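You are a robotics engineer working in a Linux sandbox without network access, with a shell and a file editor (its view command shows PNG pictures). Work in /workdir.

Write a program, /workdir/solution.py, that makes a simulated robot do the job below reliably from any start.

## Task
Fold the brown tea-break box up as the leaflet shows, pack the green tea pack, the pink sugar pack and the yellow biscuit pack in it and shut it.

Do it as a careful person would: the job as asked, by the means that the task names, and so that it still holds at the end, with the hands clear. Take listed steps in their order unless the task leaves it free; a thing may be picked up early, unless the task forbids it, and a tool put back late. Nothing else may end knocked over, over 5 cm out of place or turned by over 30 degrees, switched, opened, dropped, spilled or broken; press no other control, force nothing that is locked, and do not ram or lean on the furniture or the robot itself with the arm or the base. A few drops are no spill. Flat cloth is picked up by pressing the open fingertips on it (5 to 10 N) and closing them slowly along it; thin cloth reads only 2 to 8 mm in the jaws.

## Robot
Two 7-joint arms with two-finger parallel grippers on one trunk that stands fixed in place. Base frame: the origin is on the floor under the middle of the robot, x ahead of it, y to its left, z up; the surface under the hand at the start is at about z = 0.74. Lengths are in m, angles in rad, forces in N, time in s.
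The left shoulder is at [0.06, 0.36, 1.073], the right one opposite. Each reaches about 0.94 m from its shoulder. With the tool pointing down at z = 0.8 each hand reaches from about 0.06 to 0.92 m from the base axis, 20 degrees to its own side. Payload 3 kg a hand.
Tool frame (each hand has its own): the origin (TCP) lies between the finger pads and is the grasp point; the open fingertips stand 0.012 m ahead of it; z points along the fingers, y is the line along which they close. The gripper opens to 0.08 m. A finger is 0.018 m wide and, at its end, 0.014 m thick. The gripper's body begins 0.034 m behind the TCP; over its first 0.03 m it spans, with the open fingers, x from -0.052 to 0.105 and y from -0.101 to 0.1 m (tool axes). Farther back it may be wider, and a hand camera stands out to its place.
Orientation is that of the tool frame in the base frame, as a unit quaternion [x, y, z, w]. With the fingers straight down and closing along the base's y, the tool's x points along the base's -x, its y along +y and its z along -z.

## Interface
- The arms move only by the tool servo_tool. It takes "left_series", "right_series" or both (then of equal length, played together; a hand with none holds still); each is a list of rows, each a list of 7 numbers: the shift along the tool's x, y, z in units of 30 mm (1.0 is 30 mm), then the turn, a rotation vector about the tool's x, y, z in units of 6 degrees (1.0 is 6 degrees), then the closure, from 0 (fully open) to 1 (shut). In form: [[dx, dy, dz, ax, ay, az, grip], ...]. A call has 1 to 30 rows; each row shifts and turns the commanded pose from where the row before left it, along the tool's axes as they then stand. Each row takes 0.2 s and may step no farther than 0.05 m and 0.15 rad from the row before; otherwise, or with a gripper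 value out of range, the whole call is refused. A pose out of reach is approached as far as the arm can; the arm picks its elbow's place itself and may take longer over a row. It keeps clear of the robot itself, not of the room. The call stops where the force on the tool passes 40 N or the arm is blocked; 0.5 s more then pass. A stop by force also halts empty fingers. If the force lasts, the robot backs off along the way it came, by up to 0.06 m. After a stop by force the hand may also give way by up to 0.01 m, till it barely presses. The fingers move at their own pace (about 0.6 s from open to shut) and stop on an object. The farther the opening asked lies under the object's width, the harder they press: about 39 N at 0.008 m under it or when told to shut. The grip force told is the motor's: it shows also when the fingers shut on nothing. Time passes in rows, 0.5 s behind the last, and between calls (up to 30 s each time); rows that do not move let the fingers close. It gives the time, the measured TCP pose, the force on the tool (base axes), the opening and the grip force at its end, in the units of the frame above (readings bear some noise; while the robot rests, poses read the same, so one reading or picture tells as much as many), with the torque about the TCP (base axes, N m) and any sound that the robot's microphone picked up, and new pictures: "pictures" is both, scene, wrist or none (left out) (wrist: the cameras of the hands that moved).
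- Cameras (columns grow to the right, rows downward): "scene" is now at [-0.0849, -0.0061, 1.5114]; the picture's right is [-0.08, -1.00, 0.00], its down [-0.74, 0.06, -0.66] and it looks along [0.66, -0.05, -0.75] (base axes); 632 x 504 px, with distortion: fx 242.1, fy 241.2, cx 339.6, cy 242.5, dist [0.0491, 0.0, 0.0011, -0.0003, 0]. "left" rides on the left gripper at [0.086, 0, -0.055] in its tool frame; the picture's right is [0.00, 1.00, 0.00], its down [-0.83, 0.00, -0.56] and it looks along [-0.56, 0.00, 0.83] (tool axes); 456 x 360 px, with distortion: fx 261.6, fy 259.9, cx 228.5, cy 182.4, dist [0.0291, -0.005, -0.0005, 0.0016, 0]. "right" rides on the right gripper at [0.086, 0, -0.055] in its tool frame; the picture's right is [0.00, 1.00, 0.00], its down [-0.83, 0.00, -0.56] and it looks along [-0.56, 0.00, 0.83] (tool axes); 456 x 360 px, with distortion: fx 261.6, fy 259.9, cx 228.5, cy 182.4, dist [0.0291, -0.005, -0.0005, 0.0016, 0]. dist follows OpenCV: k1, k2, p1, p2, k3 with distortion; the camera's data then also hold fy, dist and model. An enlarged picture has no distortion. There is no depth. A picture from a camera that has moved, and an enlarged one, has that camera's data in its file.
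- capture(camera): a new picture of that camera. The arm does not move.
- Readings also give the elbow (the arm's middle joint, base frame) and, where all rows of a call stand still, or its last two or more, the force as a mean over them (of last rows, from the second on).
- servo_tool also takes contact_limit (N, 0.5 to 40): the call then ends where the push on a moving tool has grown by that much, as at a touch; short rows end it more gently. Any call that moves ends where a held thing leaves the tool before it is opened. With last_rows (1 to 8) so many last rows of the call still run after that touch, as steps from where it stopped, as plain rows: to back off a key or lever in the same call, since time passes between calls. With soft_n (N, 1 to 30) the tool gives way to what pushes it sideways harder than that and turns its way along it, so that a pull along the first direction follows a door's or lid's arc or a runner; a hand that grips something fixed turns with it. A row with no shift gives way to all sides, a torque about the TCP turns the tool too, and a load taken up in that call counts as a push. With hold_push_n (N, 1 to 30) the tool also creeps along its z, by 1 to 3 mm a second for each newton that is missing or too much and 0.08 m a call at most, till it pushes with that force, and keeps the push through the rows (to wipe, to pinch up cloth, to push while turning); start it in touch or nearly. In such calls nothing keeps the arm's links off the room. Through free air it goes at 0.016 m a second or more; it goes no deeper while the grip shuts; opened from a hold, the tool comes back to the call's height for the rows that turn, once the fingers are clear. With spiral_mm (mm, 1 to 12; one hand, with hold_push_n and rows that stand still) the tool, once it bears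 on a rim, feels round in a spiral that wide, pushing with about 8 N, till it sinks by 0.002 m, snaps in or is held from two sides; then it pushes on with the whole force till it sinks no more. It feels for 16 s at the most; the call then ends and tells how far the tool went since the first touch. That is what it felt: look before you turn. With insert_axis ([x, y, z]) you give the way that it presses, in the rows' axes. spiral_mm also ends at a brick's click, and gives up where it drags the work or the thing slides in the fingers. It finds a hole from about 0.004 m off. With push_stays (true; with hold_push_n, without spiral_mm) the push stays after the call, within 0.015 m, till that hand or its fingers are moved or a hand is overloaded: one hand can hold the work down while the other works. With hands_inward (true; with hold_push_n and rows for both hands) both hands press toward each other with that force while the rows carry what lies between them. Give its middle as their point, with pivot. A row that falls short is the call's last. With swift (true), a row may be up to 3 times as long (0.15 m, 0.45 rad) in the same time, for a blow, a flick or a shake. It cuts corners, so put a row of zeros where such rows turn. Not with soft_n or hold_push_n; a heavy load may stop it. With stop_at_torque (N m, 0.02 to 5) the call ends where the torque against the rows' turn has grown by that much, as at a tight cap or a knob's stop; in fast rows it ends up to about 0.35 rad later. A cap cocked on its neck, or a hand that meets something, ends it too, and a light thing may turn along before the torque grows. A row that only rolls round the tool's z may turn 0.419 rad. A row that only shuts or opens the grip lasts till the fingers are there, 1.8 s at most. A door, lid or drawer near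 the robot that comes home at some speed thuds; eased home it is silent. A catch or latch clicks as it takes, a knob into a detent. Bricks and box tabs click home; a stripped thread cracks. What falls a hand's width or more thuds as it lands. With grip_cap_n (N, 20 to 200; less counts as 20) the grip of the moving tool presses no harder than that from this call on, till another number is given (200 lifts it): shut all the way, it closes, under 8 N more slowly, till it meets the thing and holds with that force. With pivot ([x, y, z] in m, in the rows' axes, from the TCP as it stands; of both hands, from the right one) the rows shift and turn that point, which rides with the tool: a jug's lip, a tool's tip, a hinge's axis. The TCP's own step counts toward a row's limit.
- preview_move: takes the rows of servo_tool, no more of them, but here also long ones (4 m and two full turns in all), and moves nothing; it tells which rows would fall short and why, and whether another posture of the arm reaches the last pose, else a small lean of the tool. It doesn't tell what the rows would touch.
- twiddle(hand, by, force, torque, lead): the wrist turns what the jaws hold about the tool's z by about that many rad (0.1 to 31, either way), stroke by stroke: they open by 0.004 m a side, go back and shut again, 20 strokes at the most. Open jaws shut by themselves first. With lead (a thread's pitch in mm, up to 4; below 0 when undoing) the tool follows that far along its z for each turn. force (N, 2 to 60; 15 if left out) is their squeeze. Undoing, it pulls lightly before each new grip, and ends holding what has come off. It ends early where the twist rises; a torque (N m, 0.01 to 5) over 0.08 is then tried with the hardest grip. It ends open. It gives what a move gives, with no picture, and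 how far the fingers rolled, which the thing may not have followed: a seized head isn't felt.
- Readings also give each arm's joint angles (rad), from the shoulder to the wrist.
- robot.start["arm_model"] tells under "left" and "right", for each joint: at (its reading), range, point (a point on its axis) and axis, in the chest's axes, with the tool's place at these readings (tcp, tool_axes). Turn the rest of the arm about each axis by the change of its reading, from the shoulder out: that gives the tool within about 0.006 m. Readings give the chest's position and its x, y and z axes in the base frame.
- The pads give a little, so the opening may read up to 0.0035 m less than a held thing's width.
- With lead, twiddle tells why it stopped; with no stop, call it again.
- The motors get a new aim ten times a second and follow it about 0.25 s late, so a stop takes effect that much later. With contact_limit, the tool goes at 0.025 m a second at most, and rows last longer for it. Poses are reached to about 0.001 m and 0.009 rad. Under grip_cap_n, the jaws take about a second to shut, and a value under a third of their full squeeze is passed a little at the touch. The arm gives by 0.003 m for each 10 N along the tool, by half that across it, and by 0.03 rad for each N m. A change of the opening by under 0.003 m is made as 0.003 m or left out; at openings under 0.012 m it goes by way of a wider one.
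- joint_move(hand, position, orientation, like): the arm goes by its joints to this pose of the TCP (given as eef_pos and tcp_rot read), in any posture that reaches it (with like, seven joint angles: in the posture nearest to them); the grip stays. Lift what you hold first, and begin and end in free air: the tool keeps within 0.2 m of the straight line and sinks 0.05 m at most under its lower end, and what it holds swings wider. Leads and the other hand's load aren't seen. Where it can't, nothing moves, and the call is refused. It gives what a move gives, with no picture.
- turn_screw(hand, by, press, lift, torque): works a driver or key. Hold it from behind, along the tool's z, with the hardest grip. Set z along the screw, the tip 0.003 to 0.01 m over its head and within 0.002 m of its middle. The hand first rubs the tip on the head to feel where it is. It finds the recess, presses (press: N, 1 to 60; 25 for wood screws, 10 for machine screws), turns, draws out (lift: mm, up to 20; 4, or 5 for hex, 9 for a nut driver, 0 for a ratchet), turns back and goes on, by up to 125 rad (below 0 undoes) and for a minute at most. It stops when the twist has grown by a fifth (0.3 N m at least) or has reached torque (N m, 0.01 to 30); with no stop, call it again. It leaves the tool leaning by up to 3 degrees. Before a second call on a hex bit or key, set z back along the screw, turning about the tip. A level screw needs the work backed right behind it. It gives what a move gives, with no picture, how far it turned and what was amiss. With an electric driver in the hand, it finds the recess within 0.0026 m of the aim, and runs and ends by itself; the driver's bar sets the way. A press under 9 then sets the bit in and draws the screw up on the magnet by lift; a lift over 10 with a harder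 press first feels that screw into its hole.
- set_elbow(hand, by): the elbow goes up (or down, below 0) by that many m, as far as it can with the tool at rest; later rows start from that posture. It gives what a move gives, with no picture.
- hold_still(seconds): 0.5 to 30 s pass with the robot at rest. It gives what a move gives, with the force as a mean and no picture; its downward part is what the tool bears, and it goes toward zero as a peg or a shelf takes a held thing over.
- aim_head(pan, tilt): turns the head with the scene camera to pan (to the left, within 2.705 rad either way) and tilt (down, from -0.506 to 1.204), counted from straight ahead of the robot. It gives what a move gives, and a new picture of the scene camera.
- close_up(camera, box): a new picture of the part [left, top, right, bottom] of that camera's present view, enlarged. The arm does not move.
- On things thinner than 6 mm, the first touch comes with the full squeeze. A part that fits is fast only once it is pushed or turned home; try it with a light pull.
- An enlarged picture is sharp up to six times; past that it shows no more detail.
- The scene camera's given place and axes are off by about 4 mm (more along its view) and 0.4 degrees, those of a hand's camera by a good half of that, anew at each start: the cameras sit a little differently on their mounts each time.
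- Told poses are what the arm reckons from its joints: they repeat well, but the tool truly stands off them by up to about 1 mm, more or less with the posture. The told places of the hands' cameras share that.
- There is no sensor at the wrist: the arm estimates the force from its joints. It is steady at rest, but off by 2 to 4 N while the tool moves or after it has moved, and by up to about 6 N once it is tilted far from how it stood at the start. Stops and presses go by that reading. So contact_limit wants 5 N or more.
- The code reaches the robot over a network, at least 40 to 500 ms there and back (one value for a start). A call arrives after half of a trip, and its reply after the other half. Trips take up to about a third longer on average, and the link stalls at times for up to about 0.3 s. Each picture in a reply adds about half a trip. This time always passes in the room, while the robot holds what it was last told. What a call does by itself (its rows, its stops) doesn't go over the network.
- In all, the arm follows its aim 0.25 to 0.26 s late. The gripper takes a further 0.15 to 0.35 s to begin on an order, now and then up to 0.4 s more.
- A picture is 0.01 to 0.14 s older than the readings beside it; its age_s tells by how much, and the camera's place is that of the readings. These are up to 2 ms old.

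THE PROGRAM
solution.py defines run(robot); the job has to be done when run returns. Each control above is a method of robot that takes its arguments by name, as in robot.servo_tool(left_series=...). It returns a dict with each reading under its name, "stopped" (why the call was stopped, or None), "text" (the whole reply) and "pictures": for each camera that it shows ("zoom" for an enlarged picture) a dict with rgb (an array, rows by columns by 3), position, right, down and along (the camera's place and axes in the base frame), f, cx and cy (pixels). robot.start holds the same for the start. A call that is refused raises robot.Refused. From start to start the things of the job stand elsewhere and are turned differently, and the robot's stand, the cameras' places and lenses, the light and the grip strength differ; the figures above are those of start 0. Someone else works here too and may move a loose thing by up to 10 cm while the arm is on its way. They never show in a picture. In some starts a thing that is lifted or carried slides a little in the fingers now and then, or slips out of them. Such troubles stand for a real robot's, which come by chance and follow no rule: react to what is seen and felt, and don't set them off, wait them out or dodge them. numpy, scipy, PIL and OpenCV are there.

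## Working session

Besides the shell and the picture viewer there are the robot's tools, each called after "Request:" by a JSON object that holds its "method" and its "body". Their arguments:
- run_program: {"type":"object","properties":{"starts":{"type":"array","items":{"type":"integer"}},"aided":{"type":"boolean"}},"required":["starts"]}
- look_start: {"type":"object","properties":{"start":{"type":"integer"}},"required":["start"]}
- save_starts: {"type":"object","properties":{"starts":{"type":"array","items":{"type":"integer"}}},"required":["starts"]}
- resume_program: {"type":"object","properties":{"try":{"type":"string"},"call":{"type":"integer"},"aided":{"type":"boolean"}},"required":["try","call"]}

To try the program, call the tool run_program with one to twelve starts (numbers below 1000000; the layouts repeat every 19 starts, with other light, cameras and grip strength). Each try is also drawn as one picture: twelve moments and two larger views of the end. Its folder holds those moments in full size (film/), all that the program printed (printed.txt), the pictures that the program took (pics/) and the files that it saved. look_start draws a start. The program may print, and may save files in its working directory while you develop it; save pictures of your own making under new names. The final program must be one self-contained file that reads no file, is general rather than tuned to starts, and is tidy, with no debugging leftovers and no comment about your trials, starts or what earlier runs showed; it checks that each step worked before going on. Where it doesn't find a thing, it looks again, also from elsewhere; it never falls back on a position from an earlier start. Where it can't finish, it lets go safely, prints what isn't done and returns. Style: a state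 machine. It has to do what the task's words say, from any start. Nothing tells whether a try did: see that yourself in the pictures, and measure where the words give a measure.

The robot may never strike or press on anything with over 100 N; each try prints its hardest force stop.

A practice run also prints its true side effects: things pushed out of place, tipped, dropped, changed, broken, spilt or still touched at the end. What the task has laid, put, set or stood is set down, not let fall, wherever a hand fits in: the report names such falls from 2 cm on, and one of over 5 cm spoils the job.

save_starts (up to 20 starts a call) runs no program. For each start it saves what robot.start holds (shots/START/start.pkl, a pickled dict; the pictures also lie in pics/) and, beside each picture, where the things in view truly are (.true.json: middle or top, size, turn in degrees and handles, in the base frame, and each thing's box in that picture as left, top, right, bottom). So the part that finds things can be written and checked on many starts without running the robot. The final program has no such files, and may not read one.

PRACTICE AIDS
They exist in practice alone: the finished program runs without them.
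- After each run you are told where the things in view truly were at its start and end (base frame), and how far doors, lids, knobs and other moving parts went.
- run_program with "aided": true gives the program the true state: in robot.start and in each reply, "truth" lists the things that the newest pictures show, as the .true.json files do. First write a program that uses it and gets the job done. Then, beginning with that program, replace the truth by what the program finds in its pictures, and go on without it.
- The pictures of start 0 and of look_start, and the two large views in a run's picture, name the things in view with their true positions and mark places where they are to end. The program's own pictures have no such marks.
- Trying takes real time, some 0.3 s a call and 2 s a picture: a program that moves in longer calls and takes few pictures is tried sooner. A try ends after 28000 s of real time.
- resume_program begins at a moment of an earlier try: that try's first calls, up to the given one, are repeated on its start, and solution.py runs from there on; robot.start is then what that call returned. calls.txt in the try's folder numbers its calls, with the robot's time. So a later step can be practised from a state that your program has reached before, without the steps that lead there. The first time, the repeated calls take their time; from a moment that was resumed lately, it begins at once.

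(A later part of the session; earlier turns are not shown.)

```bash
cd /workdir; for s in 16 17 10 5 13 8 4 2; do echo == $s; grep "catch_edge\|pin:" runs/088_start$s/moves.txt | awk '{sub(/.*>/,"",$2); print substr($2,1,1),$3,$4,$6}' | sed 's/ j[^,]*,[^,]*,/ j/; s/,[^,]*$//' | sed -n '3,17p' | tr '\n' ';'; echo; done; grep -B3 "^   \[238\]" runs/088_start4/moves.txt | cut -c1-170
```

```text
== 16
p l(19.8,87.4,5.4) F(1,7,19) j0.1;p l(19.7,87.0,5.3) F(3,9,23) j0.1;c r(-41.3,-86.5,16.3) F(0,-0,0) j0.3;c r(-41.9,-86.8,7.0) F(0,-1,0) j0.3;c r(-41.5,-86.7,2.6) F(0,-1,1) j0.3;c r(-42.0,-82.8,2.8) F(-0,-9,-1) j0.3;c r(-42.0,-82.8,2.8) F(-1,-9,-1) j0.3;c r(-42.1,-82.8,9.4) F(-0,-8,-0) j0.3;c r(-42.2,-81.0,26.4) F(-1,-10,0) j0.3;c r(-42.0,-81.3,24.8) F(0,-8,-1) j0.6;c r(-43.0,-78.3,22.5) F(1,-0,-0) j0.9;c r(-45.8,-75.7,21.4) F(1,-0,1) j0.9;c r(-49.2,-75.6,22.6) F(2,0,-1) j0.9;c r(-47.5,-73.8,19.2) F(0,-0,0) j0.3;c r(-44.4,-67.9,39.4) F(1,0,1) j0.4;
== 17
p l(-19.9,88.4,7.5) F(-5,-2,20) j1.0;p l(-19.9,88.4,7.5) F(-6,-3,24) j1.0;c r(42.6,-87.7,16.6) F(1,-1,1) j0.2;c r(41.8,-88.2,7.2) F(1,-0,0) j0.2;c r(42.3,-87.9,2.3) F(1,2,3) j0.2;c r(41.6,-81.0,2.7) F(0,-3,0) j0.2;c r(41.7,-80.7,2.7) F(1,-5,1) j0.2;c r(41.8,-80.5,7.8) F(2,-3,-2) j0.2;c r(42.0,-79.0,25.0) F(1,-5,-2) j0.2;c r(41.7,-78.5,23.1) F(2,-8,0) j0.5;c r(42.6,-76.3,21.7) F(1,-0,0) j0.8;c r(45.7,-73.7,22.1) F(0,-1,-0) j0.8;c r(49.1,-73.2,22.6) F(-0,-1,1) j0.9;c r(47.3,-72.7,18.7) F(0,1,0) j0.2;c r(44.0,-67.1,39.0) F(1,-0,-0) j0.2;
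== 10
p r(19.9,88.6,7.5) F(3,-3,14) j1.5;p r(19.9,88.7,7.4) F(4,-4,20) j1.5;c l(-42.5,-88.2,15.8) F(-1,-1,2) j0.4;c l(-43.1,-87.9,6.4) F(1,-0,3) j0.4;c l(-43.2,-87.9,1.8) F(-1,-0,2) j0.4;c l(-43.0,-80.7,2.0) F(-1,-3,0) j0.4;c l(-43.0,-80.6,1.9) F(-2,-5,1) j0.4;c l(-43.9,-79.8,6.8) F(-3,-5,0) j0.4;c l(-43.5,-78.2,22.9) F(-4,-8,-1) j0.4;c l(-43.4,-78.1,21.5) F(-2,-7,1) j0.7;c l(-44.6,-77.4,19.7) F(-4,-9,1) j0.9;c l(-46.8,-77.1,19.1) F(-2,-8,2) j0.9;c l(-49.6,-77.4,20.1) F(0,-7,1) j1.0;c l(-48.1,-76.8,17.0) F(2,-4,1) j0.4;c l(-45.1,-72.7,38.0) F(-2,-8,0) j0.3;
== 5
p l(-19.7,88.3,7.5) F(-3,-1,17) j0.8;p l(-19.7,88.4,7.4) F(-5,0,23) j0.8;c r(42.1,-88.3,16.4) F(-1,-2,-1) j0.1;c r(42.7,-88.2,6.5) F(1,-1,2) j0.1;c r(42.5,-88.7,2.7) F(2,1,3) j0.1;c r(42.4,-82.6,2.2) F(2,-8,3) j0.1;c r(42.4,-82.5,2.2) F(2,-8,3) j0.1;c r(42.4,-82.3,7.5) F(0,-6,-2) j0.1;c r(42.4,-80.9,24.3) F(0,-4,-3) j0.1;c r(42.2,-80.7,22.0) F(3,-6,-2) j0.3;c r(43.2,-80.2,20.4) F(0,-9,-0) j0.4;c r(45.5,-79.9,20.3) F(-2,-9,-0) j0.5;c r(48.6,-80.2,21.2) F(-1,-6,-0) j0.5;c r(46.5,-79.9,17.4) F(-2,-8,-2) j0.1;c r(44.3,-76.2,38.9) F(-1,-7,-2) j-0.0;
== 13
p l(-20.2,88.4,7.8) F(-6,2,18) j0.8;p l(-20.2,88.4,7.7) F(-7,1,24) j0.8;c r(41.8,-88.7,15.7) F(0,2,0) j0.1;c r(42.0,-88.5,6.0) F(1,1,2) j0.1;c r(41.9,-87.9,2.3) F(1,1,3) j0.1;c r(42.2,-81.3,2.0) F(1,-4,6) j0.1;c r(42.3,-81.2,2.0) F(0,-6,4) j0.1;c r(42.1,-80.8,6.9) F(2,-4,0) j0.1;c r(42.5,-79.5,23.6) F(3,-4,0) j0.2;c r(43.0,-78.8,21.4) F(3,-6,1) j0.3;c r(43.7,-78.6,19.3) F(2,-9,1) j0.5;c r(45.9,-78.3,19.4) F(0,-7,-0) j0.5;c r(49.0,-78.7,20.7) F(-0,-8,0) j0.6;c r(47.2,-78.3,16.6) F(2,-3,1) j0.1;c r(44.5,-74.3,37.8) F(1,-8,1) j0.0;
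== 8
p r(19.0,88.1,7.4) F(-1,-5,20) j1.0;p r(19.0,88.1,7.3) F(0,-4,22) j1.0;c l(-41.5,-88.7,16.1) F(-1,-0,1) j0.5;c l(-42.5,-88.1,6.2) F(0,-0,1) j0.5;c l(-42.3,-88.0,1.1) F(1,2,1) j0.5;c l(-41.8,-81.5,1.6) F(1,-3,1) j0.5;c l(-41.9,-81.4,1.6) F(1,-5,2) j0.5;c l(-41.9,-81.3,7.6) F(0,-4,-1) j0.5;c l(-41.6,-79.8,24.5) F(-0,-4,-2) j0.5;c l(-41.8,-79.5,22.9) F(-1,-6,1) j0.9;c l(-42.6,-79.2,20.8) F(-1,-4,0) j1.2;c l(-45.1,-78.4,20.3) F(2,-3,0) j1.2;c l(-48.1,-78.6,21.5) F(4,-5,1) j1.2;c l(-46.2,-78.2,17.6) F(0,-5,0) j0.5;c l(-43.9,-74.2,38.4) F(-2,-5,-1) j0.5;
== 4
p l(-19.8,88.3,7.2) F(-3,2,18) j0.9;p l(-19.8,88.3,7.1) F(-6,3,24) j0.9;c r(42.1,-89.8,15.2) F(-1,1,-0) j0.0;c r(42.7,-89.0,5.5) F(-1,-0,0) j0.0;c r(42.2,-89.5,2.5) F(1,0,7) j0.0;c r(42.7,-82.2,2.3) F(-0,-3,6) j0.0;c r(42.7,-82.2,2.2) F(-1,-5,6) j0.0;c r(42.8,-81.9,6.0) F(-1,-4,-0) j0.0;c r(43.0,-80.4,22.6) F(-0,-7,1) j0.1;c r(42.8,-80.1,20.9) F(0,-7,-0) j0.2;c r(44.4,-79.0,18.7) F(-1,-7,1) j0.4;c r(46.7,-78.6,18.9) F(-1,-8,1) j0.4;c r(49.7,-78.9,19.3) F(-4,-7,1) j0.5;c r(47.7,-78.5,16.0) F(-2,-6,0) j0.1;c r(45.1,-74.6,36.0) F(0,-7,1) j-0.0;
== 2
p r(-20.1,88.0,5.6) F(-3,7,22) j-0.2;p r(-20.1,88.0,5.5) F(-5,9,28) j-0.2;c l(42.6,-87.8,15.9) F(-1,1,1) j0.6;c l(42.3,-87.0,5.6) F(-0,-0,2) j0.6;c l(41.9,-87.7,2.3) F(-1,-1,3) j0.6;c l(42.7,-82.2,2.2) F(-1,-6,1) j0.6;c l(42.7,-82.1,2.2) F(-1,-8,0) j0.6;c l(42.8,-81.9,7.7) F(-1,-7,-1) j0.6;c l(43.0,-80.3,25.1) F(-4,-7,-0) j0.6;c l(43.4,-80.5,22.8) F(1,-10,2) j0.9;c l(44.4,-80.3,20.9) F(-0,-12,1) j1.3;c l(46.7,-80.0,20.9) F(0,-8,-0) j1.2;c l(49.5,-80.4,22.6) F(-3,-8,-0) j1.2;c l(48.5,-80.2,18.8) F(-2,-7,-0) j0.6;c l(45.7,-76.5,39.7) F(-1,-8,-1) j0.7;
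   [235] Lside_walls:1508 r(270.8,-28.9,4.8) F(-0,1,-0) g41.3 j2.5,-0.3,0.2,0.5 e-0.33
   [236] Lside_walls:1508 r(269.9,-28.9,4.7) F(-0,1,0) g41.3 j2.5,-0.3,0.2,0.5 e-0.33
   [237] Lside_walls:1508 r(268.9,-29.5,4.5) F(2,1,-0) g41.0 j2.5,-0.3,0.2,0.5 e-0.33
   [238] Lside_walls:1511 l(-68.5,-58.5,36.1) F(1,-1,-2) g2.7 j2.5,0.2,0.2,-1.3 e0.30 r(267.4,-28.5,4.4) F(0,0,0) g41.3 j2.5,-0.3,0.2,0.5 e-0.33
```

```bash
cd /workdir; sed -n '/PACK/,$p' runs/088_start5/log.txt | cut -c1-170 | head -24; grep "^   \[30[0-9]\]" runs/088_start5/moves.txt | cut -c1-130; grep -n "pack" runs/088_start5/log.txt | head -3; ls runs/088_start5/pics/*.png | tail -22 | xargs -n1 basename | tr '\n' ' '; sed -n '/^def find_pack/,/^def pack_in_hand/p' parts/b_sight.py
```

```text
[259] t=504 PACK (elbow 0.00, Fmax 0)
  [260] look 1560/1664 d0.9,0.2,0.1 (530,-0,-90) err(0.4,-0.1,-0.2) F=90/90 B=90
   slip pink (-9.2,8.1,-0.6)
  [271] look 1556/1660 d0.9,0.2,0.1 (531,-0,-90) err(0.5,-0.1,-0.2) F=90/90 B=90/89
   slip pink (0.4,0.0,0.4)
[279] t=534 PACK (elbow -0.37, Fmax 4)
  [282] look 1556/1660 d0.9,0.2,0.1 (531,-0,-90) err(1.4,-0.1,-0.4) F=90/90 B=90
   slip yellow (-11.5,12.4,-1.8)
  [293] look 1568/1660 d0.9,0.2,0.1 (531,0,-90) err(1.3,0.0,-0.4) F=90/90 B=90/89 p(-50,4,11)/0/0
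   slip yellow (0.3,0.1,0.6)
[299] t=567 PACK (elbow -0.42, Fmax 3)
  [302] look 1572/1664 d0.8,0.2,0.1 (531,0,-90) err(0.5,0.0,-0.4) F=90/90 B=90 p(-61,4,11)/-1/0
  [308] TROUBLE Slipped the green pack is not in the fingers @ step:1674 pack:1555 pick:1239 slip:1250
    truth F=90 B=89 lO=90 lT=80 lI=99 lBe=90 lFe=90 rO=90 rT=81 rI=98 rBe=90 rFe=90 (531,0,-90,0)
[315] t=589 PACK (elbow -0.35, Fmax 4)
  [316] look 1564/1656 d0.8,0.2,0.1 (532,0,-90) err(0.5,0.1,-0.4) F=90/90 B=91 y(-14,9,12)/-1/0 p(-61,4,11)/-1/0
  [320] TROUBLE Moved the green pack was moved @ step:1674 pack:1555 pick:1232
    truth F=90 B=89 lO=90 lT=80 lI=99 lBe=90 lFe=90 rO=90 rT=81 rI=98 rBe=90 rFe=90 (531,0,-90,0)
[326] t=601 PACK (elbow -0.35, Fmax 2)
  [327] look 1568/1656 d0.8,0.2,0.1 (532,0,-90) err(0.6,0.0,-0.4) F=90/90 B=91 y(-14,9,12)/-1/0 p(-61,4,11)/-1/0
  [331] TROUBLE Moved the green pack was moved @ step:1674 pack:1555 pick:1232
    truth F=90 B=89 lO=90 lT=80 lI=99 lBe=90 lFe=90 rO=90 rT=81 rI=98 rBe=90 rFe=90 (531,0,-90,0)
[337] t=613 PACK (elbow -0.35, Fmax 3)
  [338] look 1580/1656 d0.8,0.2,0.1 (532,0,-90) err(0.6,0.1,-0.4) F=90/90 B=91 y(-14,9,12)/-1/0 p(-61,4,11)/-1/0
   [300] Lpack:1543>park:1113 r(300.2,-48.3,149.2) F(-1,-1,-2) g80.0 j2.6,0.1,0.6,0.1 e-0.33
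   [304] Lpack:1555>pick:1229 l(-290.3,153.7,65.0) F(1,-1,-0) g79.6 j1.9,-0.3,0.7,-0.6 e0.38
   [306] Lpack:1555>pick:1234 l(-290.7,151.0,32.2) F(-0,0,-0) g79.6 j1.9,-0.4,0.6,-0.6 e0.38
   [307] Lpack:1555>pick:1235 l(-290.9,151.8,8.9) F(0,1,-0) g79.6 j1.9,-0.4,0.6,-0.6 e0.39
   [308] Lpack:1555>pick:1237 l(-291.2,151.7,8.9) F(-0,1,-0) g50.5 j1.9,-0.4,0.6,-0.6 e0.39
50:  [308] TROUBLE Slipped the green pack is not in the fingers @ step:1674 pack:1555 pick:1239 slip:1250
54:  [320] TROUBLE Moved the green pack was moved @ step:1674 pack:1555 pick:1232
58:  [331] TROUBLE Moved the green pack was moved @ step:1674 pack:1555 pick:1232
357_right.png 362_zoom.png 363_zoom.png 364_zoom.png 366_left.png 367_zoom.png 368_left.png 369_right.png 374_zoom.png 375_zoom.png 376_zoom.png 378_left.png 379_zoom.png 380_left.png 381_right.png 385_zoom.png 386_zoom.png 387_zoom.png 389_left.png 390_zoom.png 391_left.png 392_right.png def find_pack(view, name, z, near=(600, 0), radius=620):
    """The place of a pack that lies flat at height z and is wholly in view, or None."""
    step, top, eye = 1.5, z + PACKS[name][2], view.eye()
    xs, ys = (np.arange(middle - radius, middle + radius, step) for middle in near[:2])
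    mask = np.uint8(view.from_above(view.colours[name], xs, ys, top) > 0.5)
    mask = cv2.morphologyEx(cv2.morphologyEx(mask, cv2.MORPH_CLOSE, np.ones((5, 5))),
                            cv2.MORPH_OPEN, np.ones((2, 2)))
    ways = vec(*((cos(a), sin(a)) for a in range(0, 360, 12))).T

    def misses(values, extents):
        x, y, yaw, margin = values
        rays = pack_corners(name, Place(x, y, yaw, z)) - eye
        corners = eye + rays * (top - eye[2]) / rays[:, 2:]
        return np.append((corners[:, :2] @ ways).max(axis=0) + margin - extents, margin)

    fits = []
    for contour in cv2.findContours(mask, cv2.RETR_EXTERNAL, cv2.CHAIN_APPROX_SIMPLE)[0]:
        points = contour[:, 0, ::-1] * step + (xs[0], ys[0])
        if 0.6 < cv2.contourArea(cv2.convexHull(contour)) * step ** 2 / PACKS[name][:2].prod() < 2.2:
            fits += [least_squares(misses, (*points.mean(axis=0), yaw, 0), args=((points @ ways).max(axis=0),))
                     for yaw in (0, 60, 120)]
    best = min(fits, key=lambda fit: fit.cost, default=None)
    if best is None:
        return None
    place = Place(*best.x[:3], z)
    tolerance = 1.5 + 0.7 * np.linalg.norm(place.origin - eye) / view.picture["f"]
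    return place if max(np.sqrt(np.mean(best.fun ** 2)), abs(best.x[3]) / 1.5) < tolerance else None


def pack_in_hand(view, name, tool):
```

```bash
cd /workdir && wc -l parts/*.py && cat cfg.py && cat parts/e_job.py
```

```text
  218 parts/a_base.py
  302 parts/b_sight.py
  216 parts/c_arms.py
  246 parts/d_poses.py
  707 parts/e_job.py
 1689 total
RETRY=1
FROM=[]


# ------------------------------------------------------------------------------------ the job

class State(Enum):
    SURVEY = "find the blank and the packs"
    CLEAR_TABLE = "make room for folding"
    FRONT_WALL = "fold the front wall up"
    PLACE_BLANK = "turn the blank square"
    BACK_WALL = "fold the back wall up"
    EARS = "fold the four ears in"
    SIDE_WALLS = "roll the side walls over the ears till they click"
    PACK = "lay the three packs in the box"
    WINGS = "fold the lid's wings and tuck flap"
    SHUT = "shut the lid"
    DONE = "done"


class Moved(Trouble):
    """A thing is no longer where it was seen."""


class Slipped(Trouble):
    """A thing slid in the fingers or out of them."""


MOUNT_SPREAD = {"scene": (4, 4, 6, 0.4, 0.4, 0.4), "left": (2.4,) * 3 + (0.24,) * 3,
                "right": (2.4,) * 3 + (0.24,) * 3}
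# How each pack goes in, side by side: X on the way down and at the release, the hand's tilt toward X,
# and the fingertips' height at the pick and at the release.  The second one pushes the first home.
Slot = namedtuple("Slot", "down_x final_x tilt pick_z final_z")
SLOTS = {"pink": Slot(-42, -49, 12, 6, 17), "yellow": Slot(8, -14, 0, 9, 23), "green": Slot(45.5, 45.5, -7, 9, 28.5)}
CARRY_Z = 38
# A carried pack: the hand, how the pack sat in it at first, and the way back to where it lay.
Load = namedtuple("Load", "side name seat way_back")
WALL_PARTS = {"outer": 90, "top": 81, "inner": 98, "front ear": 90, "back ear": 90}  # of a locked side
LYING = {"base": range(0, 19, 3), "back": range(0, 19, 3), "front": range(0, 90, 8)}


class Job:
    """What is known about the things, and one method for each state, which gives the next state."""

    def __init__(self, robot):
        self.arms = Arms(robot)
        self.eyes = Eyes(self.arms)
        self.shape, self.surround, self.far_limit, self.packs = None, None, None, {}
        self.grip, self.held_at, self.pins, self.load = None, None, set(), None
        self.locked, self.packed = set(), set()

    @property
    def box(self):
        return place_of(self.shape)

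    @property
    def table(self):
        return self.shape["z"] if self.shape else TABLE_HEIGHT

    def work_place(self, y=0.0, room=215):
        """A place square to the robot that leaves this much room behind the base's middle."""
        return Place(min(530, self.far_limit - room), y, -90, self.table)

    def flat_place(self):
        return self.work_place(room=312)

    # ---- looking

    def box_views(self, hands=(), margin=35):
        points = np.concatenate(panel_outlines(self.shape))
        shifts = margin * vec((1, 1, 0), (1, -1, 0), (-1, 1, 0), (-1, -1, 0))
        scene = self.eyes.close_up((points[:, None] + shifts).reshape(-1, 3))
        return [scene] + [self.eyes.from_hand(side) for side in hands]

    def fit(self, views, shape, unsure):
        for crease, angles in unsure.items():
            shape = search_crease(views, shape, crease, angles)
        fast = {part(side, name) for side in self.locked for name in WALL_PARTS}
        fast |= {"front", "back"} if self.locked else set()
        spread = {crease: 5.0 if shape[crease] and crease not in fast or crease in unsure else 1.0 for crease in FLAT}
        return fit_box(views, shape, dict(x=8, y=8, yaw=3, **spread))

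    def look(self, hands=(), unsure=None):
        """Measure the box anew.  unsure: for creases that may stand anyhow, the angles to try."""
        for lost in (False, True):
            views = self.box_views(hands, margin=130 if lost else 35)
            shape = search_box(views[0], self.shape, 120, 40) if lost else self.shape
            fit = self.fit(views, shape, unsure or {})
            found, sought = sum(fit.support.values())
            if found > 0.6 * sought and max(fit.doubt["x"], fit.doubt["y"], 2 * fit.doubt["yaw"]) < 2:
                self.shape = fit.shape
                return views
        raise Trouble("the box is not seen clearly")

    def confirm_box(self, hands):
        """With the hands poised over the box, make sure that it has not been moved meanwhile."""
        before = self.box
        self.look(hands)
        if np.linalg.norm(self.box.origin - before.origin) > 5 or abs(wrap(self.box.yaw - before.yaw)) > 2:
            raise Moved("the box was moved")
        return self.box

    def locate(self, name):
        """Find a pack on the table: where it was, anywhere, and at last with the hands' cameras."""
        def views():
            if name in self.packs:
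                yield self.eyes.around(self.packs[name].origin, 180)
            self.park()
            yield self.eyes.whole_table()
            for x, roll in ((420, 0), (600, 0), (600, 120)):
                self.arms.move({side: [Pose(vec(x, -side * 300, self.table + 290),
                                            turn(EZ, side * roll) @ DOWN, OPEN)] for side in HAND})
                yield from map(self.eyes.from_hand, HAND)

        for view in views():
            if place := find_pack(view, name, self.table):
                self.packs[name] = place
                return place
        raise Trouble(f"the {name} pack is not found")

    # ---- holding and letting go

    def park(self, *sides):
        """Take the hands up and out of the way, outward first so that they pass clear of the box."""
        sides = [side for side in sides or HAND if not self.arms.in_posture(side, PARKED_JOINTS[side])]
        paths, middle = {}, self.shape["y"] if self.shape else 0
        for side in sides:
            aim = self.arms.aim[side]
            x, y, z = aim.pos
            outside = vec(max(x, 420), -side * max(-side * y, 220 - side * middle), max(z, self.table + 140))
            paths[side] = [upright(side, aim)._replace(pos=outside)]
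        with suppress(Stopped):
            self.arms.move(paths)
        for side in sides:
            self.arms.take_posture(side, parked(side, self.table), PARKED_JOINTS[side])

    def pin(self, side, pose_at, top, force):
        """Press with the fingertips on something whose top is at a height."""
        self.pins.add(side)
        self.arms.go(side, pose_at(top + 13))
        self.arms.go(side, pose_at(top + 3.5), speed=40)
        before = self.arms.force(side)[2]
        self.arms.go(side, pose_at(top).pushing(force), speed=12)
        share = (before - self.arms.force(side)[2]) / force[2]
        if share < 0.25:
            raise Trouble("the fingertips do not bear on the card")
        if share < 0.85:
            self.arms.go(side, pose_at(top).pushing(force * (1.95 - share)), speed=12)

    def unpin(self, side, height=70):
        aim = self.arms.aim[side].lasting(1)
        self.arms.go(side, aim.raised(12), speed=25)
        self.arms.go(side, aim.raised(height))
        self.pins.discard(side)

    def catch_edge(self, side, edge):
        """Get a pad under the front edge of the pinned blank; gives the pad's angle, bite, lean and depth."""
        arms, base = self.arms, self.shape["base"] + self.shape["back"]
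        ahead, height = sum(length * vec(cos(angle), sin(angle)) for length, angle in (
            (BASE_DEPTH, base), (FRONT_REACH - BASE_DEPTH, base + self.shape["front"])))
        if height > 10:
            angle, bite = heading(ahead, height), FRONT_REACH + 0.5 - np.hypot(ahead, height)
            lean = np.clip(height / 1.5, 8, 20)
            depth = min(height - 1.5 - 14 * sin(lean), 20)
            arms.go(side, edge(angle + 3, bite - 15, lean), edge(angle, bite - 11, lean, depth), speed=80)
            arms.go(side, edge(angle, bite, lean, depth), speed=30)
            return angle, bite, lean, depth
        start = edge(0, -6, *EDGE_WALK[0][1:])
        arms.go(side, start.raised(14))
        arms.go(side, start.raised(4), speed=40)
        arms.go(side, start.raised(-0.5), speed=12)
        idle, bite = arms.force(side), 2.2
        for angle, lean, depth, corner, rock in EDGE_WALK:
            arms.go(side, edge(angle, bite, lean, depth, corner, rock), speed=20 if angle else 12, spin=20)
            push = (arms.force(side) - idle) @ self.box.way(0, -cos(angle), sin(angle))
            bite += np.clip((7.5 - push) / 4, -1, 1.5)
        return angle, bite - 1, lean, depth

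    def holding(self, angle=None, gap=0):
        return on_front_wall(self.held_at, self.grip, angle or self.shape["front"], gap)

    def take_front(self, grip):
        """Grip the front wall; closing, the jaws draw it upright and the crease slides under them."""
        def hand(gap):
            return on_front_wall(self.box, grip, self.shape["front"] + base, gap, base, hand=90)

        side, base = grip.side, self.shape["base"]
        over = hand(50).backed(50)
        way = [aside(self.box, side, -115), over.moved(self.box.way(0, -56))] if self.locked else [over.raised(60)]
        self.arms.arrive({side: way + [over]})
        box = self.confirm_box([side])
        self.arms.go(side, hand(50), speed=80)
        self.grip, self.held_at = grip, box
        self.arms.go(side, hand(0).lasting(6))
        x, y, z = box.world((0, box.local(hand(0).pos)[1] + 59, 0))
        self.held_at = Place(x, y, box.yaw, z)
        self.shape.update(x=x, y=y, front=90, base=0, back=base + self.shape["back"])
        self.arms.go(side, self.holding().raised(3), speed=60)
        self.seat()

    def drag(self, places):
        """Slide the box over the table by its front wall, and set it down."""
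        side = self.grip.side
        self.arms.go(side, *(on_front_wall(place, self.grip, 90).raised(1) for place in places),
                     speed=90, spin=22)
        self.held_at = place = places[-1]
        self.shape.update(x=place.origin[0], y=place.origin[1], yaw=wrap(place.yaw), front=90)
        self.seat()

    def seat(self):
        """Lower the gripped wall till the base bears on the table; that tells where it is gripped."""
        side = self.grip.side
        touched = self.arms.gap(side) > 1.2 and self.arms.feel(side, self.holding().raised(-16), 6)
        if not touched or self.arms.gap(side) > 7:
            raise Trouble("the front wall is not between the fingers")
        self.grip = self.grip._replace(reach=self.held_at.local(self.arms.pose(side).pos)[2] - CARD / 2)

    def release_front(self):
        side, box = self.grip.side, self.held_at
        self.arms.go(side, self.holding(), speed=30, loose=True)
        free = self.holding(gap=40).lasting(4)
        over = free.backed(50).lasting(1)
        way = [over.moved(box.way(0, -56)), aside(box, side, -115)] if self.locked else [over.raised(60)]
        self.grip = None
        self.arms.go(side, free, over, *way, loose=True)
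        if not self.locked:
            self.shape["front"] = min(self.shape["front"], 72)

    def hold_box(self, side, y, x=68, lean=10):
        """With one hand, bring the box to the work place and hold it down there by its front wall."""
        if self.grip and self.grip.side == side:
            return
        if self.grip:
            self.release_front()
        self.park()
        self.look(unsure={} if self.locked else {"front": range(50, 95, 5)})
        grip, goal = Grip(side, side * x, side, lean), self.work_place(y)
        self.take_front(grip)
        self.drag(drag_places(self.held_at, goal))
        self.shape["front"] = 90 if self.locked else 80
        self.arms.go(side, self.holding(), self.holding().pushing(-22 * EZ), speed=15)

    def pick(self, name, z):
        """Grip a pack across its width and lift it; gives the hand."""
        place, width = self.locate(name), PACKS[name][1]
        side = 1 if place.origin[1] < 0 else -1
        self.park(side)
        hover = pack_grip(side, place, 65, OPEN)
        self.arms.arrive({side: [hover.raised(175), hover]})
        seen = find_pack(self.eyes.from_hand(side), name, self.table, place.origin, 200)
        if not seen or np.linalg.norm(seen.origin - place.origin) > 12 or abs(wrap(seen.yaw - place.yaw, 0, 180)) > 8:
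            raise Moved(f"the {name} pack was moved")
        self.packs[name] = seen
        self.arms.go(side, pack_grip(side, seen, 32, OPEN), speed=120)
        if self.arms.feel(side, pack_grip(side, seen, z, OPEN), 10):
            raise Moved(f"the fingers came down on the {name} pack")
        self.arms.go(side, pack_grip(side, seen, z, 0).lasting(6))
        self.load = Load(side, name, np.zeros(3), [])
        self.load = self.load._replace(seat=self.slip())
        self.carry(pack_grip(side, seen, CARRY_Z, 0), speed=100)
        return side

    def loaded(self):
        return abs(self.arms.gap(self.load.side) - PACKS[self.load.name][1] + 1.2) < 3.5

    def slip(self):
        """How far the carried pack has slid along the tool's x and z, and how far it has pitched."""
        side, name, seat, _ = self.load
        if not self.loaded():
            raise Slipped(f"the {name} pack is not in the fingers")
        return pack_in_hand(self.eyes.from_hand(side), name, self.arms.pose(side)) - seat

    def carry(self, *waypoints, **options):
        side, name, _, way_back = self.load
        self.arms.arrive({side: waypoints}, loose=True, **options)
        if not self.loaded():
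            raise Slipped(f"the {name} pack slipped out of the fingers")
        way_back += waypoints

    def set_down(self):
        """Lower the carried pack till it bears on the table, and let it go."""
        side, arms = self.load.side, self.arms
        aim = arms.aim[side].lasting(1)
        if self.loaded():
            with suppress(Stopped):
                arms.go(side, aim.raised(self.table + 14 - aim.pos[2]), speed=20, contact_limit=6)
        free = arms.aim[side].opened(min(arms.gap(side) + 14, OPEN))
        self.load = None
        arms.go(side, free, free.backed(70).lasting(1), loose=True)

    def let_go(self):
        """Release whatever the hands hold or press, and take them clear."""
        if self.load:
            if self.loaded():
                self.arms.go(self.load.side, *self.load.way_back[::-1] or [self.arms.aim[self.load.side]], loose=True)
            self.set_down()
        for side in HAND:
            if side not in self.pins and not (self.grip and self.grip.side == side):
                aim = self.arms.aim[side].lasting(1)
                if aim.pos[2] < self.table + 235:
                    free = aim.opened(max(aim.gap, 30))
                    self.arms.go(side, free, free.backed(90).lasting(1), speed=90, loose=True)
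                self.park(side)
        for side in list(self.pins):
            self.unpin(side)
        if self.grip:
            self.release_front()
        self.park()

    # ---- the states

    def survey(self):
        """Find the blank, and learn from several views of it how the cameras sit."""
        self.park()
        table = self.eyes.whole_table()
< truncated lines 323-421 >
...p.linalg.norm(box.origin - goal.origin) < 30:
            return State.BACK_WALL
        places = drag_places(box, goal, self.far_limit - 15, self.shape)
        for grip, count in dragging_options(places):
            stages = [on_front_wall(box, grip, 90).raised(75)]
            stages += [on_front_wall(place, grip, 90) for place in [box] + places[:count][::-3][::-1]]
            if self.arms.can_follow([{grip.side: pose} for pose in stages]):
                self.take_front(grip)
                self.drag(places[1:count])
                self.release_front()
                self.park()
                return State.PLACE_BLANK
        raise Trouble("no hand can turn the blank")

    def back_wall(self):
        """Hold a flap down, swing the lid up and press the back wall far over the base.

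        The swing is slow, so that the crease yields before its spring can turn the blank.
        """
        self.look(unsure=dict(LYING, back=range(0, 110, 4)))
        arms, box, start = self.arms, self.box, self.shape["base"] + self.shape["back"]
        if start > 85:
            return State.EARS
        start = start if start < 30 else min(start - 6, 65)
        arms.arrive({-1: [on_flap(box, -1, 70)], 1: [behind_lid(box, 1, start, -14).raised(110)]})
        box = self.confirm_box(HAND)
        self.pin(-1, lambda z: on_flap(box, -1, z), CARD, -30 * EZ)

        def lid(angle, bite=3):
            return behind_lid(box, 1, angle, bite, under=12 * (angle < 65))

        arms.go(1, lid(start, -14), speed=120)
        arms.go(1, lid(start), speed=30)
        arms.go(1, *map(lid, np.linspace(start, max(start, 40), 4)), speed=60)
        arms.go(1, *(lid(angle) for angle in range(50, 141, 10) if angle > start), speed=15)
        arms.go(1, on_back(box, 1, 140, 145, 118), on_back(box, 1, 140, 140), on_back(box, 1, 138, 55), speed=40)
        for angle in (146, 152, 158, 163, 167, 171, 175):
            arms.go(1, on_back(box, 1, angle, 55), speed=25)
            if arms.force(1)[2] > 24:
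                break
        arms.wait(12)
        arms.go(1, on_back(box, 1, 138, 55), on_back(box, 1, 135, 140), on_back(box, 1, 135, 145, 118), speed=60)
        arms.go(1, *map(lid, range(130, 69, -10)), speed=120)
        arms.go(1, lid(70).moved(box.way(45, 25)), upright(1, lid(70)).moved(box.way(130, 25)))
        self.unpin(-1, 110)
        self.park()
        self.shape.update({"base": 0, "back": 97, "lid": 2, "left back ear": -35, "right back ear": -35, "right wing": 5})
        self.look(unsure={"back": range(10, 110, 4)})
        if self.shape["back"] < 85:
            raise Trouble("the back wall does not stay up")
        return State.EARS

    def ears(self):
        """One hand holds the box; a finger of the other sweeps the ears of its side inward."""
        sides = [side for side in (1, -1) if min(self.shape[part(side, ear)] for ear in EAR_STROKES) < 70]
        if not sides:
            return State.SIDE_WALLS
        arms, side = self.arms, sides[0]
        self.hold_box(-side, 50 * side)
        self.look([-side])
        box = self.box
        if self.shape[part(side, "back ear")] < -8:
            arms.go(side, behind_ear(box, side, 108, 110, 215), behind_ear(box, side, 108, 45, 140))
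            arms.go(side, behind_ear(box, side, 106), behind_ear(box, side, 42), speed=80)
            arms.wait(4)
            arms.go(side, behind_ear(box, side, 65), behind_ear(box, side, 65, 45, 175), speed=100)
            arms.go(side, aside(box, side))
            self.shape[part(side, "back ear")] = 10
        arms.go(side, abreast(box, side))
        for ear, wall in (("front ear", self.shape["front"]), ("back ear", 90)):
            if self.shape[part(side, ear)] < 70:
                stroke = ear_stroke(box, side, ear, wall)
                arms.arrive({side: stroke[:1]})
                arms.go(side, *stroke[1:], speed=80, spin=29)
                arms.wait(5)
                arms.go(side, *stroke[-2:-6:-1], stroke[-5].moved(box.way(side * 50, -10, 50)), speed=150)
                self.shape[part(side, ear)] = 89
        self.shape["back"] = 87
        arms.go(side, abreast(box, side))
        self.look(HAND, unsure={part(side, ear): range(-40, 101, 10) for ear in EAR_STROKES})
        if min(self.shape[part(side, ear)] for ear in EAR_STROKES) < 70:
            raise Trouble(f"an ear at the {HAND[side]} does not stay in")
        return State.EARS

    def side_walls(self):
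        """Lift a flap and roll it over the ears; in a light grip, stroke it down till its tabs click."""
        sides = [side for side in (-1, 1) if side not in self.locked]
        if not sides:
            return State.PACK
        arms, side = self.arms, sides[0]
        self.hold_box(-side, 50 * side)
        arms.go(side, abreast(self.box, side))
        self.look(HAND)
        box, wall = self.box, 90 if self.locked else 80

        def finger(x, z):
            return inner_finger(box, side, (side * x, -30, z), 42, 14)

        def jaws(x, z, gap):
            return box.pose((side * x, -30, z), -EZ, -EY, gap)

        if not self.locked:
            def on_ear(y, z):
                return inner_finger(box, side, (side * 108, y, z), 0, 0, lean=25)

            arms.go(side, on_ear(10, 90))
            arms.go(side, on_ear(20, 62), on_ear(18, 50), on_ear(20, 62), speed=35)
            arms.go(side, on_ear(10, 90), abreast(box, side))
        arms.sounds.clear()
        arms.arrive({side: [finger(244, 70), finger(244, 22)]})
        arms.move({side: [finger(244, 4)], -side: [self.holding(wall + 3).raised(22)]}, speed=50)
        idle, x = arms.force(side), 238.5
        while x > 233.5:
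            x -= 1.3
            arms.go(side, finger(x, 4), speed=20)
            if (arms.force(side) - idle) @ box.way(side, 0) > 3.8:
                break
        arms.move({side: [finger(x - 1, 4), finger(x - 2.5, 4)],
                   -side: [self.holding(wall + 2).raised(11), self.holding(wall).pushing(-15 * EZ)]}, speed=30)
        arms.go(side, finger(x - 6, 14), finger(x - 13, 30), finger(205, 56), finger(180, 82), finger(150, 98),
                finger(125, 104), speed=55)
        self.shape["front"] = 90
        arms.move({side: [finger(116, 105), finger(110, 106)],
                   -side: [self.holding((wall + 90) / 2), self.holding().pushing(-15 * EZ)]}, speed=50)
        arms.go(side, *(finger(102 + 38 * cos(a), 68 + 38 * sin(a)) for a in (90, 105, 120, 135)), speed=60)
        arms.go(side, jaws(100, 90, 42), jaws(86, 84, 42), jaws(87, 76, 50), jaws(87, 24, 50), speed=35)
        for _ in range(3):
            arms.go(side, jaws(89, 24, 34).lasting(3), jaws(93, 24, 26).lasting(2), jaws(96, 24, 18).lasting(2),
                    jaws(100, 24, 6).lasting(6))
            for z in (19, 17, 15.5, 14, 13):
                if not arms.heard("click") and arms.force(side)[2] < 31:
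                    arms.go(side, jaws(100, z, 6), speed=12)
            arms.go(side, jaws(100, 24, 6), speed=30, loose=True)
            if arms.heard("click"):
                break
        arms.go(side, jaws(100, 24, 30).lasting(4), jaws(100, 90, 30), abreast(box, side), loose=True)
        self.shape.update({part(side, name): angle for name, angle in WALL_PARTS.items()}, back=89)
        if not arms.heard("click"):
            raise Trouble(f"the {HAND[side]} wall's tabs did not click")
        self.locked.add(side)
        if len(self.locked) == 2:
            self.park(side)
            self.drag(drag_places(self.held_at, self.work_place()))
            self.release_front()
            self.park()
        return State.SIDE_WALLS

    def pack(self):
        """Lay the packs side by side on the base, clear of the walls where the lid's flaps go."""
        self.park()
        view = self.look()[0]
        spans = {name: pack_in_box(view, name, self.box) for name in SLOTS}
        self.packed = {name for name in SLOTS if spans[name]}
        for name in self.packed:
            left, right, back = spans[name]
            if max(-left, right) > 90 or back - PACKS[name][0] < -53:
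                print("in the way", name, spans[name])
        if len(self.packed) == len(SLOTS):
            return State.WINGS
        arms, name = self.arms, next(name for name in SLOTS if name not in self.packed)
        slot, (length, width, _) = SLOTS[name], PACKS[name]
        side = self.pick(name, slot.pick_z)
        box = self.box

        def carrying(x, y, z, tilt=slot.tilt, gap=0):
            return box.pose((x, y - 8, z), leaning(EX, tilt), -EY, gap)

        lane, aim = carrying(side * 305, -15, CARRY_Z, 0), arms.aim[side]
        outside = vec(aim.pos[0], -side * max(-side * aim.pos[1], -side * lane.pos[1]), aim.pos[2])
        self.carry(aim._replace(pos=outside), aim._replace(pos=lane.pos), lane, speed=180)
        self.look([side])
        box = self.box
        self.carry(carrying(side * 240, -15, 100, 0), carrying(slot.down_x, 0, 100))
        forward, down, pitch = self.slip()
        if abs(forward) > 12 or abs(down) > 6 or abs(pitch) > 8:
            raise Slipped(f"the {name} pack slid in the fingers")
        y, z = min(8, 56.5 - length / 2) + forward, slot.final_z + max(down, 0)
        arms.go(side, carrying(slot.down_x, forward, 85))
        if not arms.feel(side, carrying(slot.down_x, forward, z), 8):
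            arms.feel(side, carrying(slot.final_x, y, z), 8)
        elif arms.pose(side).pos[2] > self.table + 65:
            raise Slipped(f"the {name} pack came down on the rim")
        free = arms.aim[side].opened(width + 5, 5)
        self.load = None
        arms.go(side, free, free.backed(70).lasting(1), carrying(0, -10, 100, 0, OPEN),
                carrying(side * 300, -40, 150, 0, OPEN), loose=True)
        return State.PACK

    def wings(self):
        """Sweep each wing forward and pinch it against the lid; crease the tuck flap a little."""
        sides = [side for side in (-1, 1) if self.shape[part(side, "wing")] < 65]
        if not sides:
            return State.SHUT
        arms, side = self.arms, sides[0]
        first = len(sides) == 2
        self.hold_box(-side, 0, *((68, 10) if first else (30, 3)))
        arms.go(side, aside(self.box, side))
        self.look(HAND)
        box = self.box

        def wing(x, y, gap, z=136):
            return at_wing(box, side, x, y, gap, z)

        arms.arrive({side: [wing(190, -20, OPEN, 170), wing(185, 88, OPEN, 170), wing(132, 88, OPEN)]})
        arms.go(side, wing(132, 62, OPEN), wing(127, 42, OPEN), wing(114, 27, 64), wing(98, 22, 45), speed=80)
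        arms.go(side, wing(72, 24, 45), *(wing(72, 62 - gap, gap) for gap in (36, 32, 28, 24)),
                wing(72, 42, 20).lasting(4), speed=60)
        arms.wait(6)
        arms.go(side, wing(74, 30, 36).lasting(3), wing(125, 28, 36), wing(190, 0, 36, 170), speed=120, loose=True)
        self.shape[part(side, "wing")] = 82
        if first:
            def tuck(lid, slant, gap=0):
                return over_lid(box, side, on_tuck(lid, slant, 40, 0), slant, gap, 45, lean=10)

            over = tuck(90, 0, 40).raised(45)
            arms.arrive({side: [over.moved(box.way(side * 130, 0)), over]})
            arms.go(side, tuck(90, 0, 40), tuck(90, 0).lasting(6), speed=100)
            arms.go(side, tuck(96, 10), tuck(103, 21), tuck(110, 32), speed=80, spin=23)
            arms.wait(3)
            arms.go(side, tuck(100, 28), tuck(90, 24), tuck(85, 26), speed=80, spin=23)
            over = tuck(85, 26, 30).backed(45)
            arms.go(side, tuck(85, 26, 30).lasting(3), over, over.moved(box.way(side * 130, 0)), loose=True)
            self.shape["tuck"] = 21
        arms.go(side, aside(box, side))
        self.look(HAND, unsure={part(side, "wing"): range(0, 101, 10)})
        if self.shape[part(side, "wing")] < 65:
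            raise Trouble(f"the {HAND[side]} wing does not stay folded")
        return State.WINGS

    def shut(self):
        """Bend the tuck flap under, carry the lid down so that the flap goes in, and press it shut."""
        arms = self.arms
        if self.grip:
            self.release_front()
        self.park()
        self.look()
        box = self.box

        def palm(y, z):
            return over_lid(box, 1, (y, z + 6.5), 0, OPEN, 72, lean=20, spot=(0, -34))

        def on_flap(y, z, gap):
            return over_lid(box, 1, (y, z), -38, gap, 35, spot=(-1, 12))

        def closing(lid, y, z):
            return astride(box, 1, (y, z), on_lid(lid, 55))

        arms.arrive({-1: [on_rim(box, -1, 125, 150, -110), on_rim(box, -1, 95, y=-75)]})
        box = self.confirm_box([-1])
        self.pin(-1, lambda z: on_rim(box, -1, z), 63.5, -20 * EZ)
        arms.arrive({1: [palm(20, 295).moved(box.way(140, 0)), palm(52, 295), palm(52, 250)]})
        arms.go(1, palm(56, 222), palm(66, 203), palm(80, 186), palm(90, 175), speed=45)
        arms.wait(4)
        arms.go(1, palm(66, 186), palm(30, 196), palm(10, 208), palm(14, 212), palm(22, 265), speed=80)
        arms.go(1, on_flap(36, 222, 74))
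        arms.go(1, on_flap(36, 200, 74), on_flap(32, 186, 74), on_flap(22, 174, 70), on_flap(16, 164, 66),
                pinching_lid(box, 1, 86).lasting(4), pinching_lid(box, 1, 79), pinching_lid(box, 1, 72),
                speed=40, loose=True)
        arms.go(-1, on_rim(box, -1, 68), speed=20)
        arms.go(-1, on_rim(box, -1, 85, y=-80), on_rim(box, -1, 125, 250, -70))
        self.pins.clear()
        arms.go(1, *(pinching_lid(box, 1, lid).raised(-1) for lid in (64, 56, 48, 40, 32)),
                speed=50, spin=17, loose=True)
        arms.go(1, closing(26, -46, 72), closing(21, -48, 71), closing(16, -53, 72).lasting(2),
                closing(13, -60, 76).lasting(2), closing(10, -70, 80).lasting(2), closing(3, -72, 79),
                speed=20, spin=17, loose=True)
        arms.go(1, closing(-4, -72, 74), speed=10, loose=True)
        arms.wait(8)
        arms.go(1, closing(12, -72, 90), speed=20, loose=True)
        arms.go(1, closing(12, -72, 90).raised(80))
        self.park()
        arms.move({side: [peering(box, side)] for side in HAND})
        self.shape.update({"lid": 91, "tuck": 90, "left wing": 90, "right wing": 90})
        self.look(HAND, unsure={"lid": range(0, 95, 5)})
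        self.park()
        if self.shape["lid"] < 86:
            raise Trouble("the lid does not stay shut")
        return State.DONE

    def step(self, state):
        return getattr(self, state.name.lower())()


def run(robot):
    job, state, setbacks = Job(robot), State.SURVEY, Counter()
    while state is not State.DONE:
        try:
            state = job.step(state)
        except (Trouble, robot.Refused) as trouble:
            print(f"Trying to {state.value}: {trouble}.")
            setbacks[state] += 1
            job.let_go()
            if setbacks[state] > 3:
                states = list(State)
                print("Not done:", "; ".join(left.value for left in states[states.index(state):-1]))
                return
```

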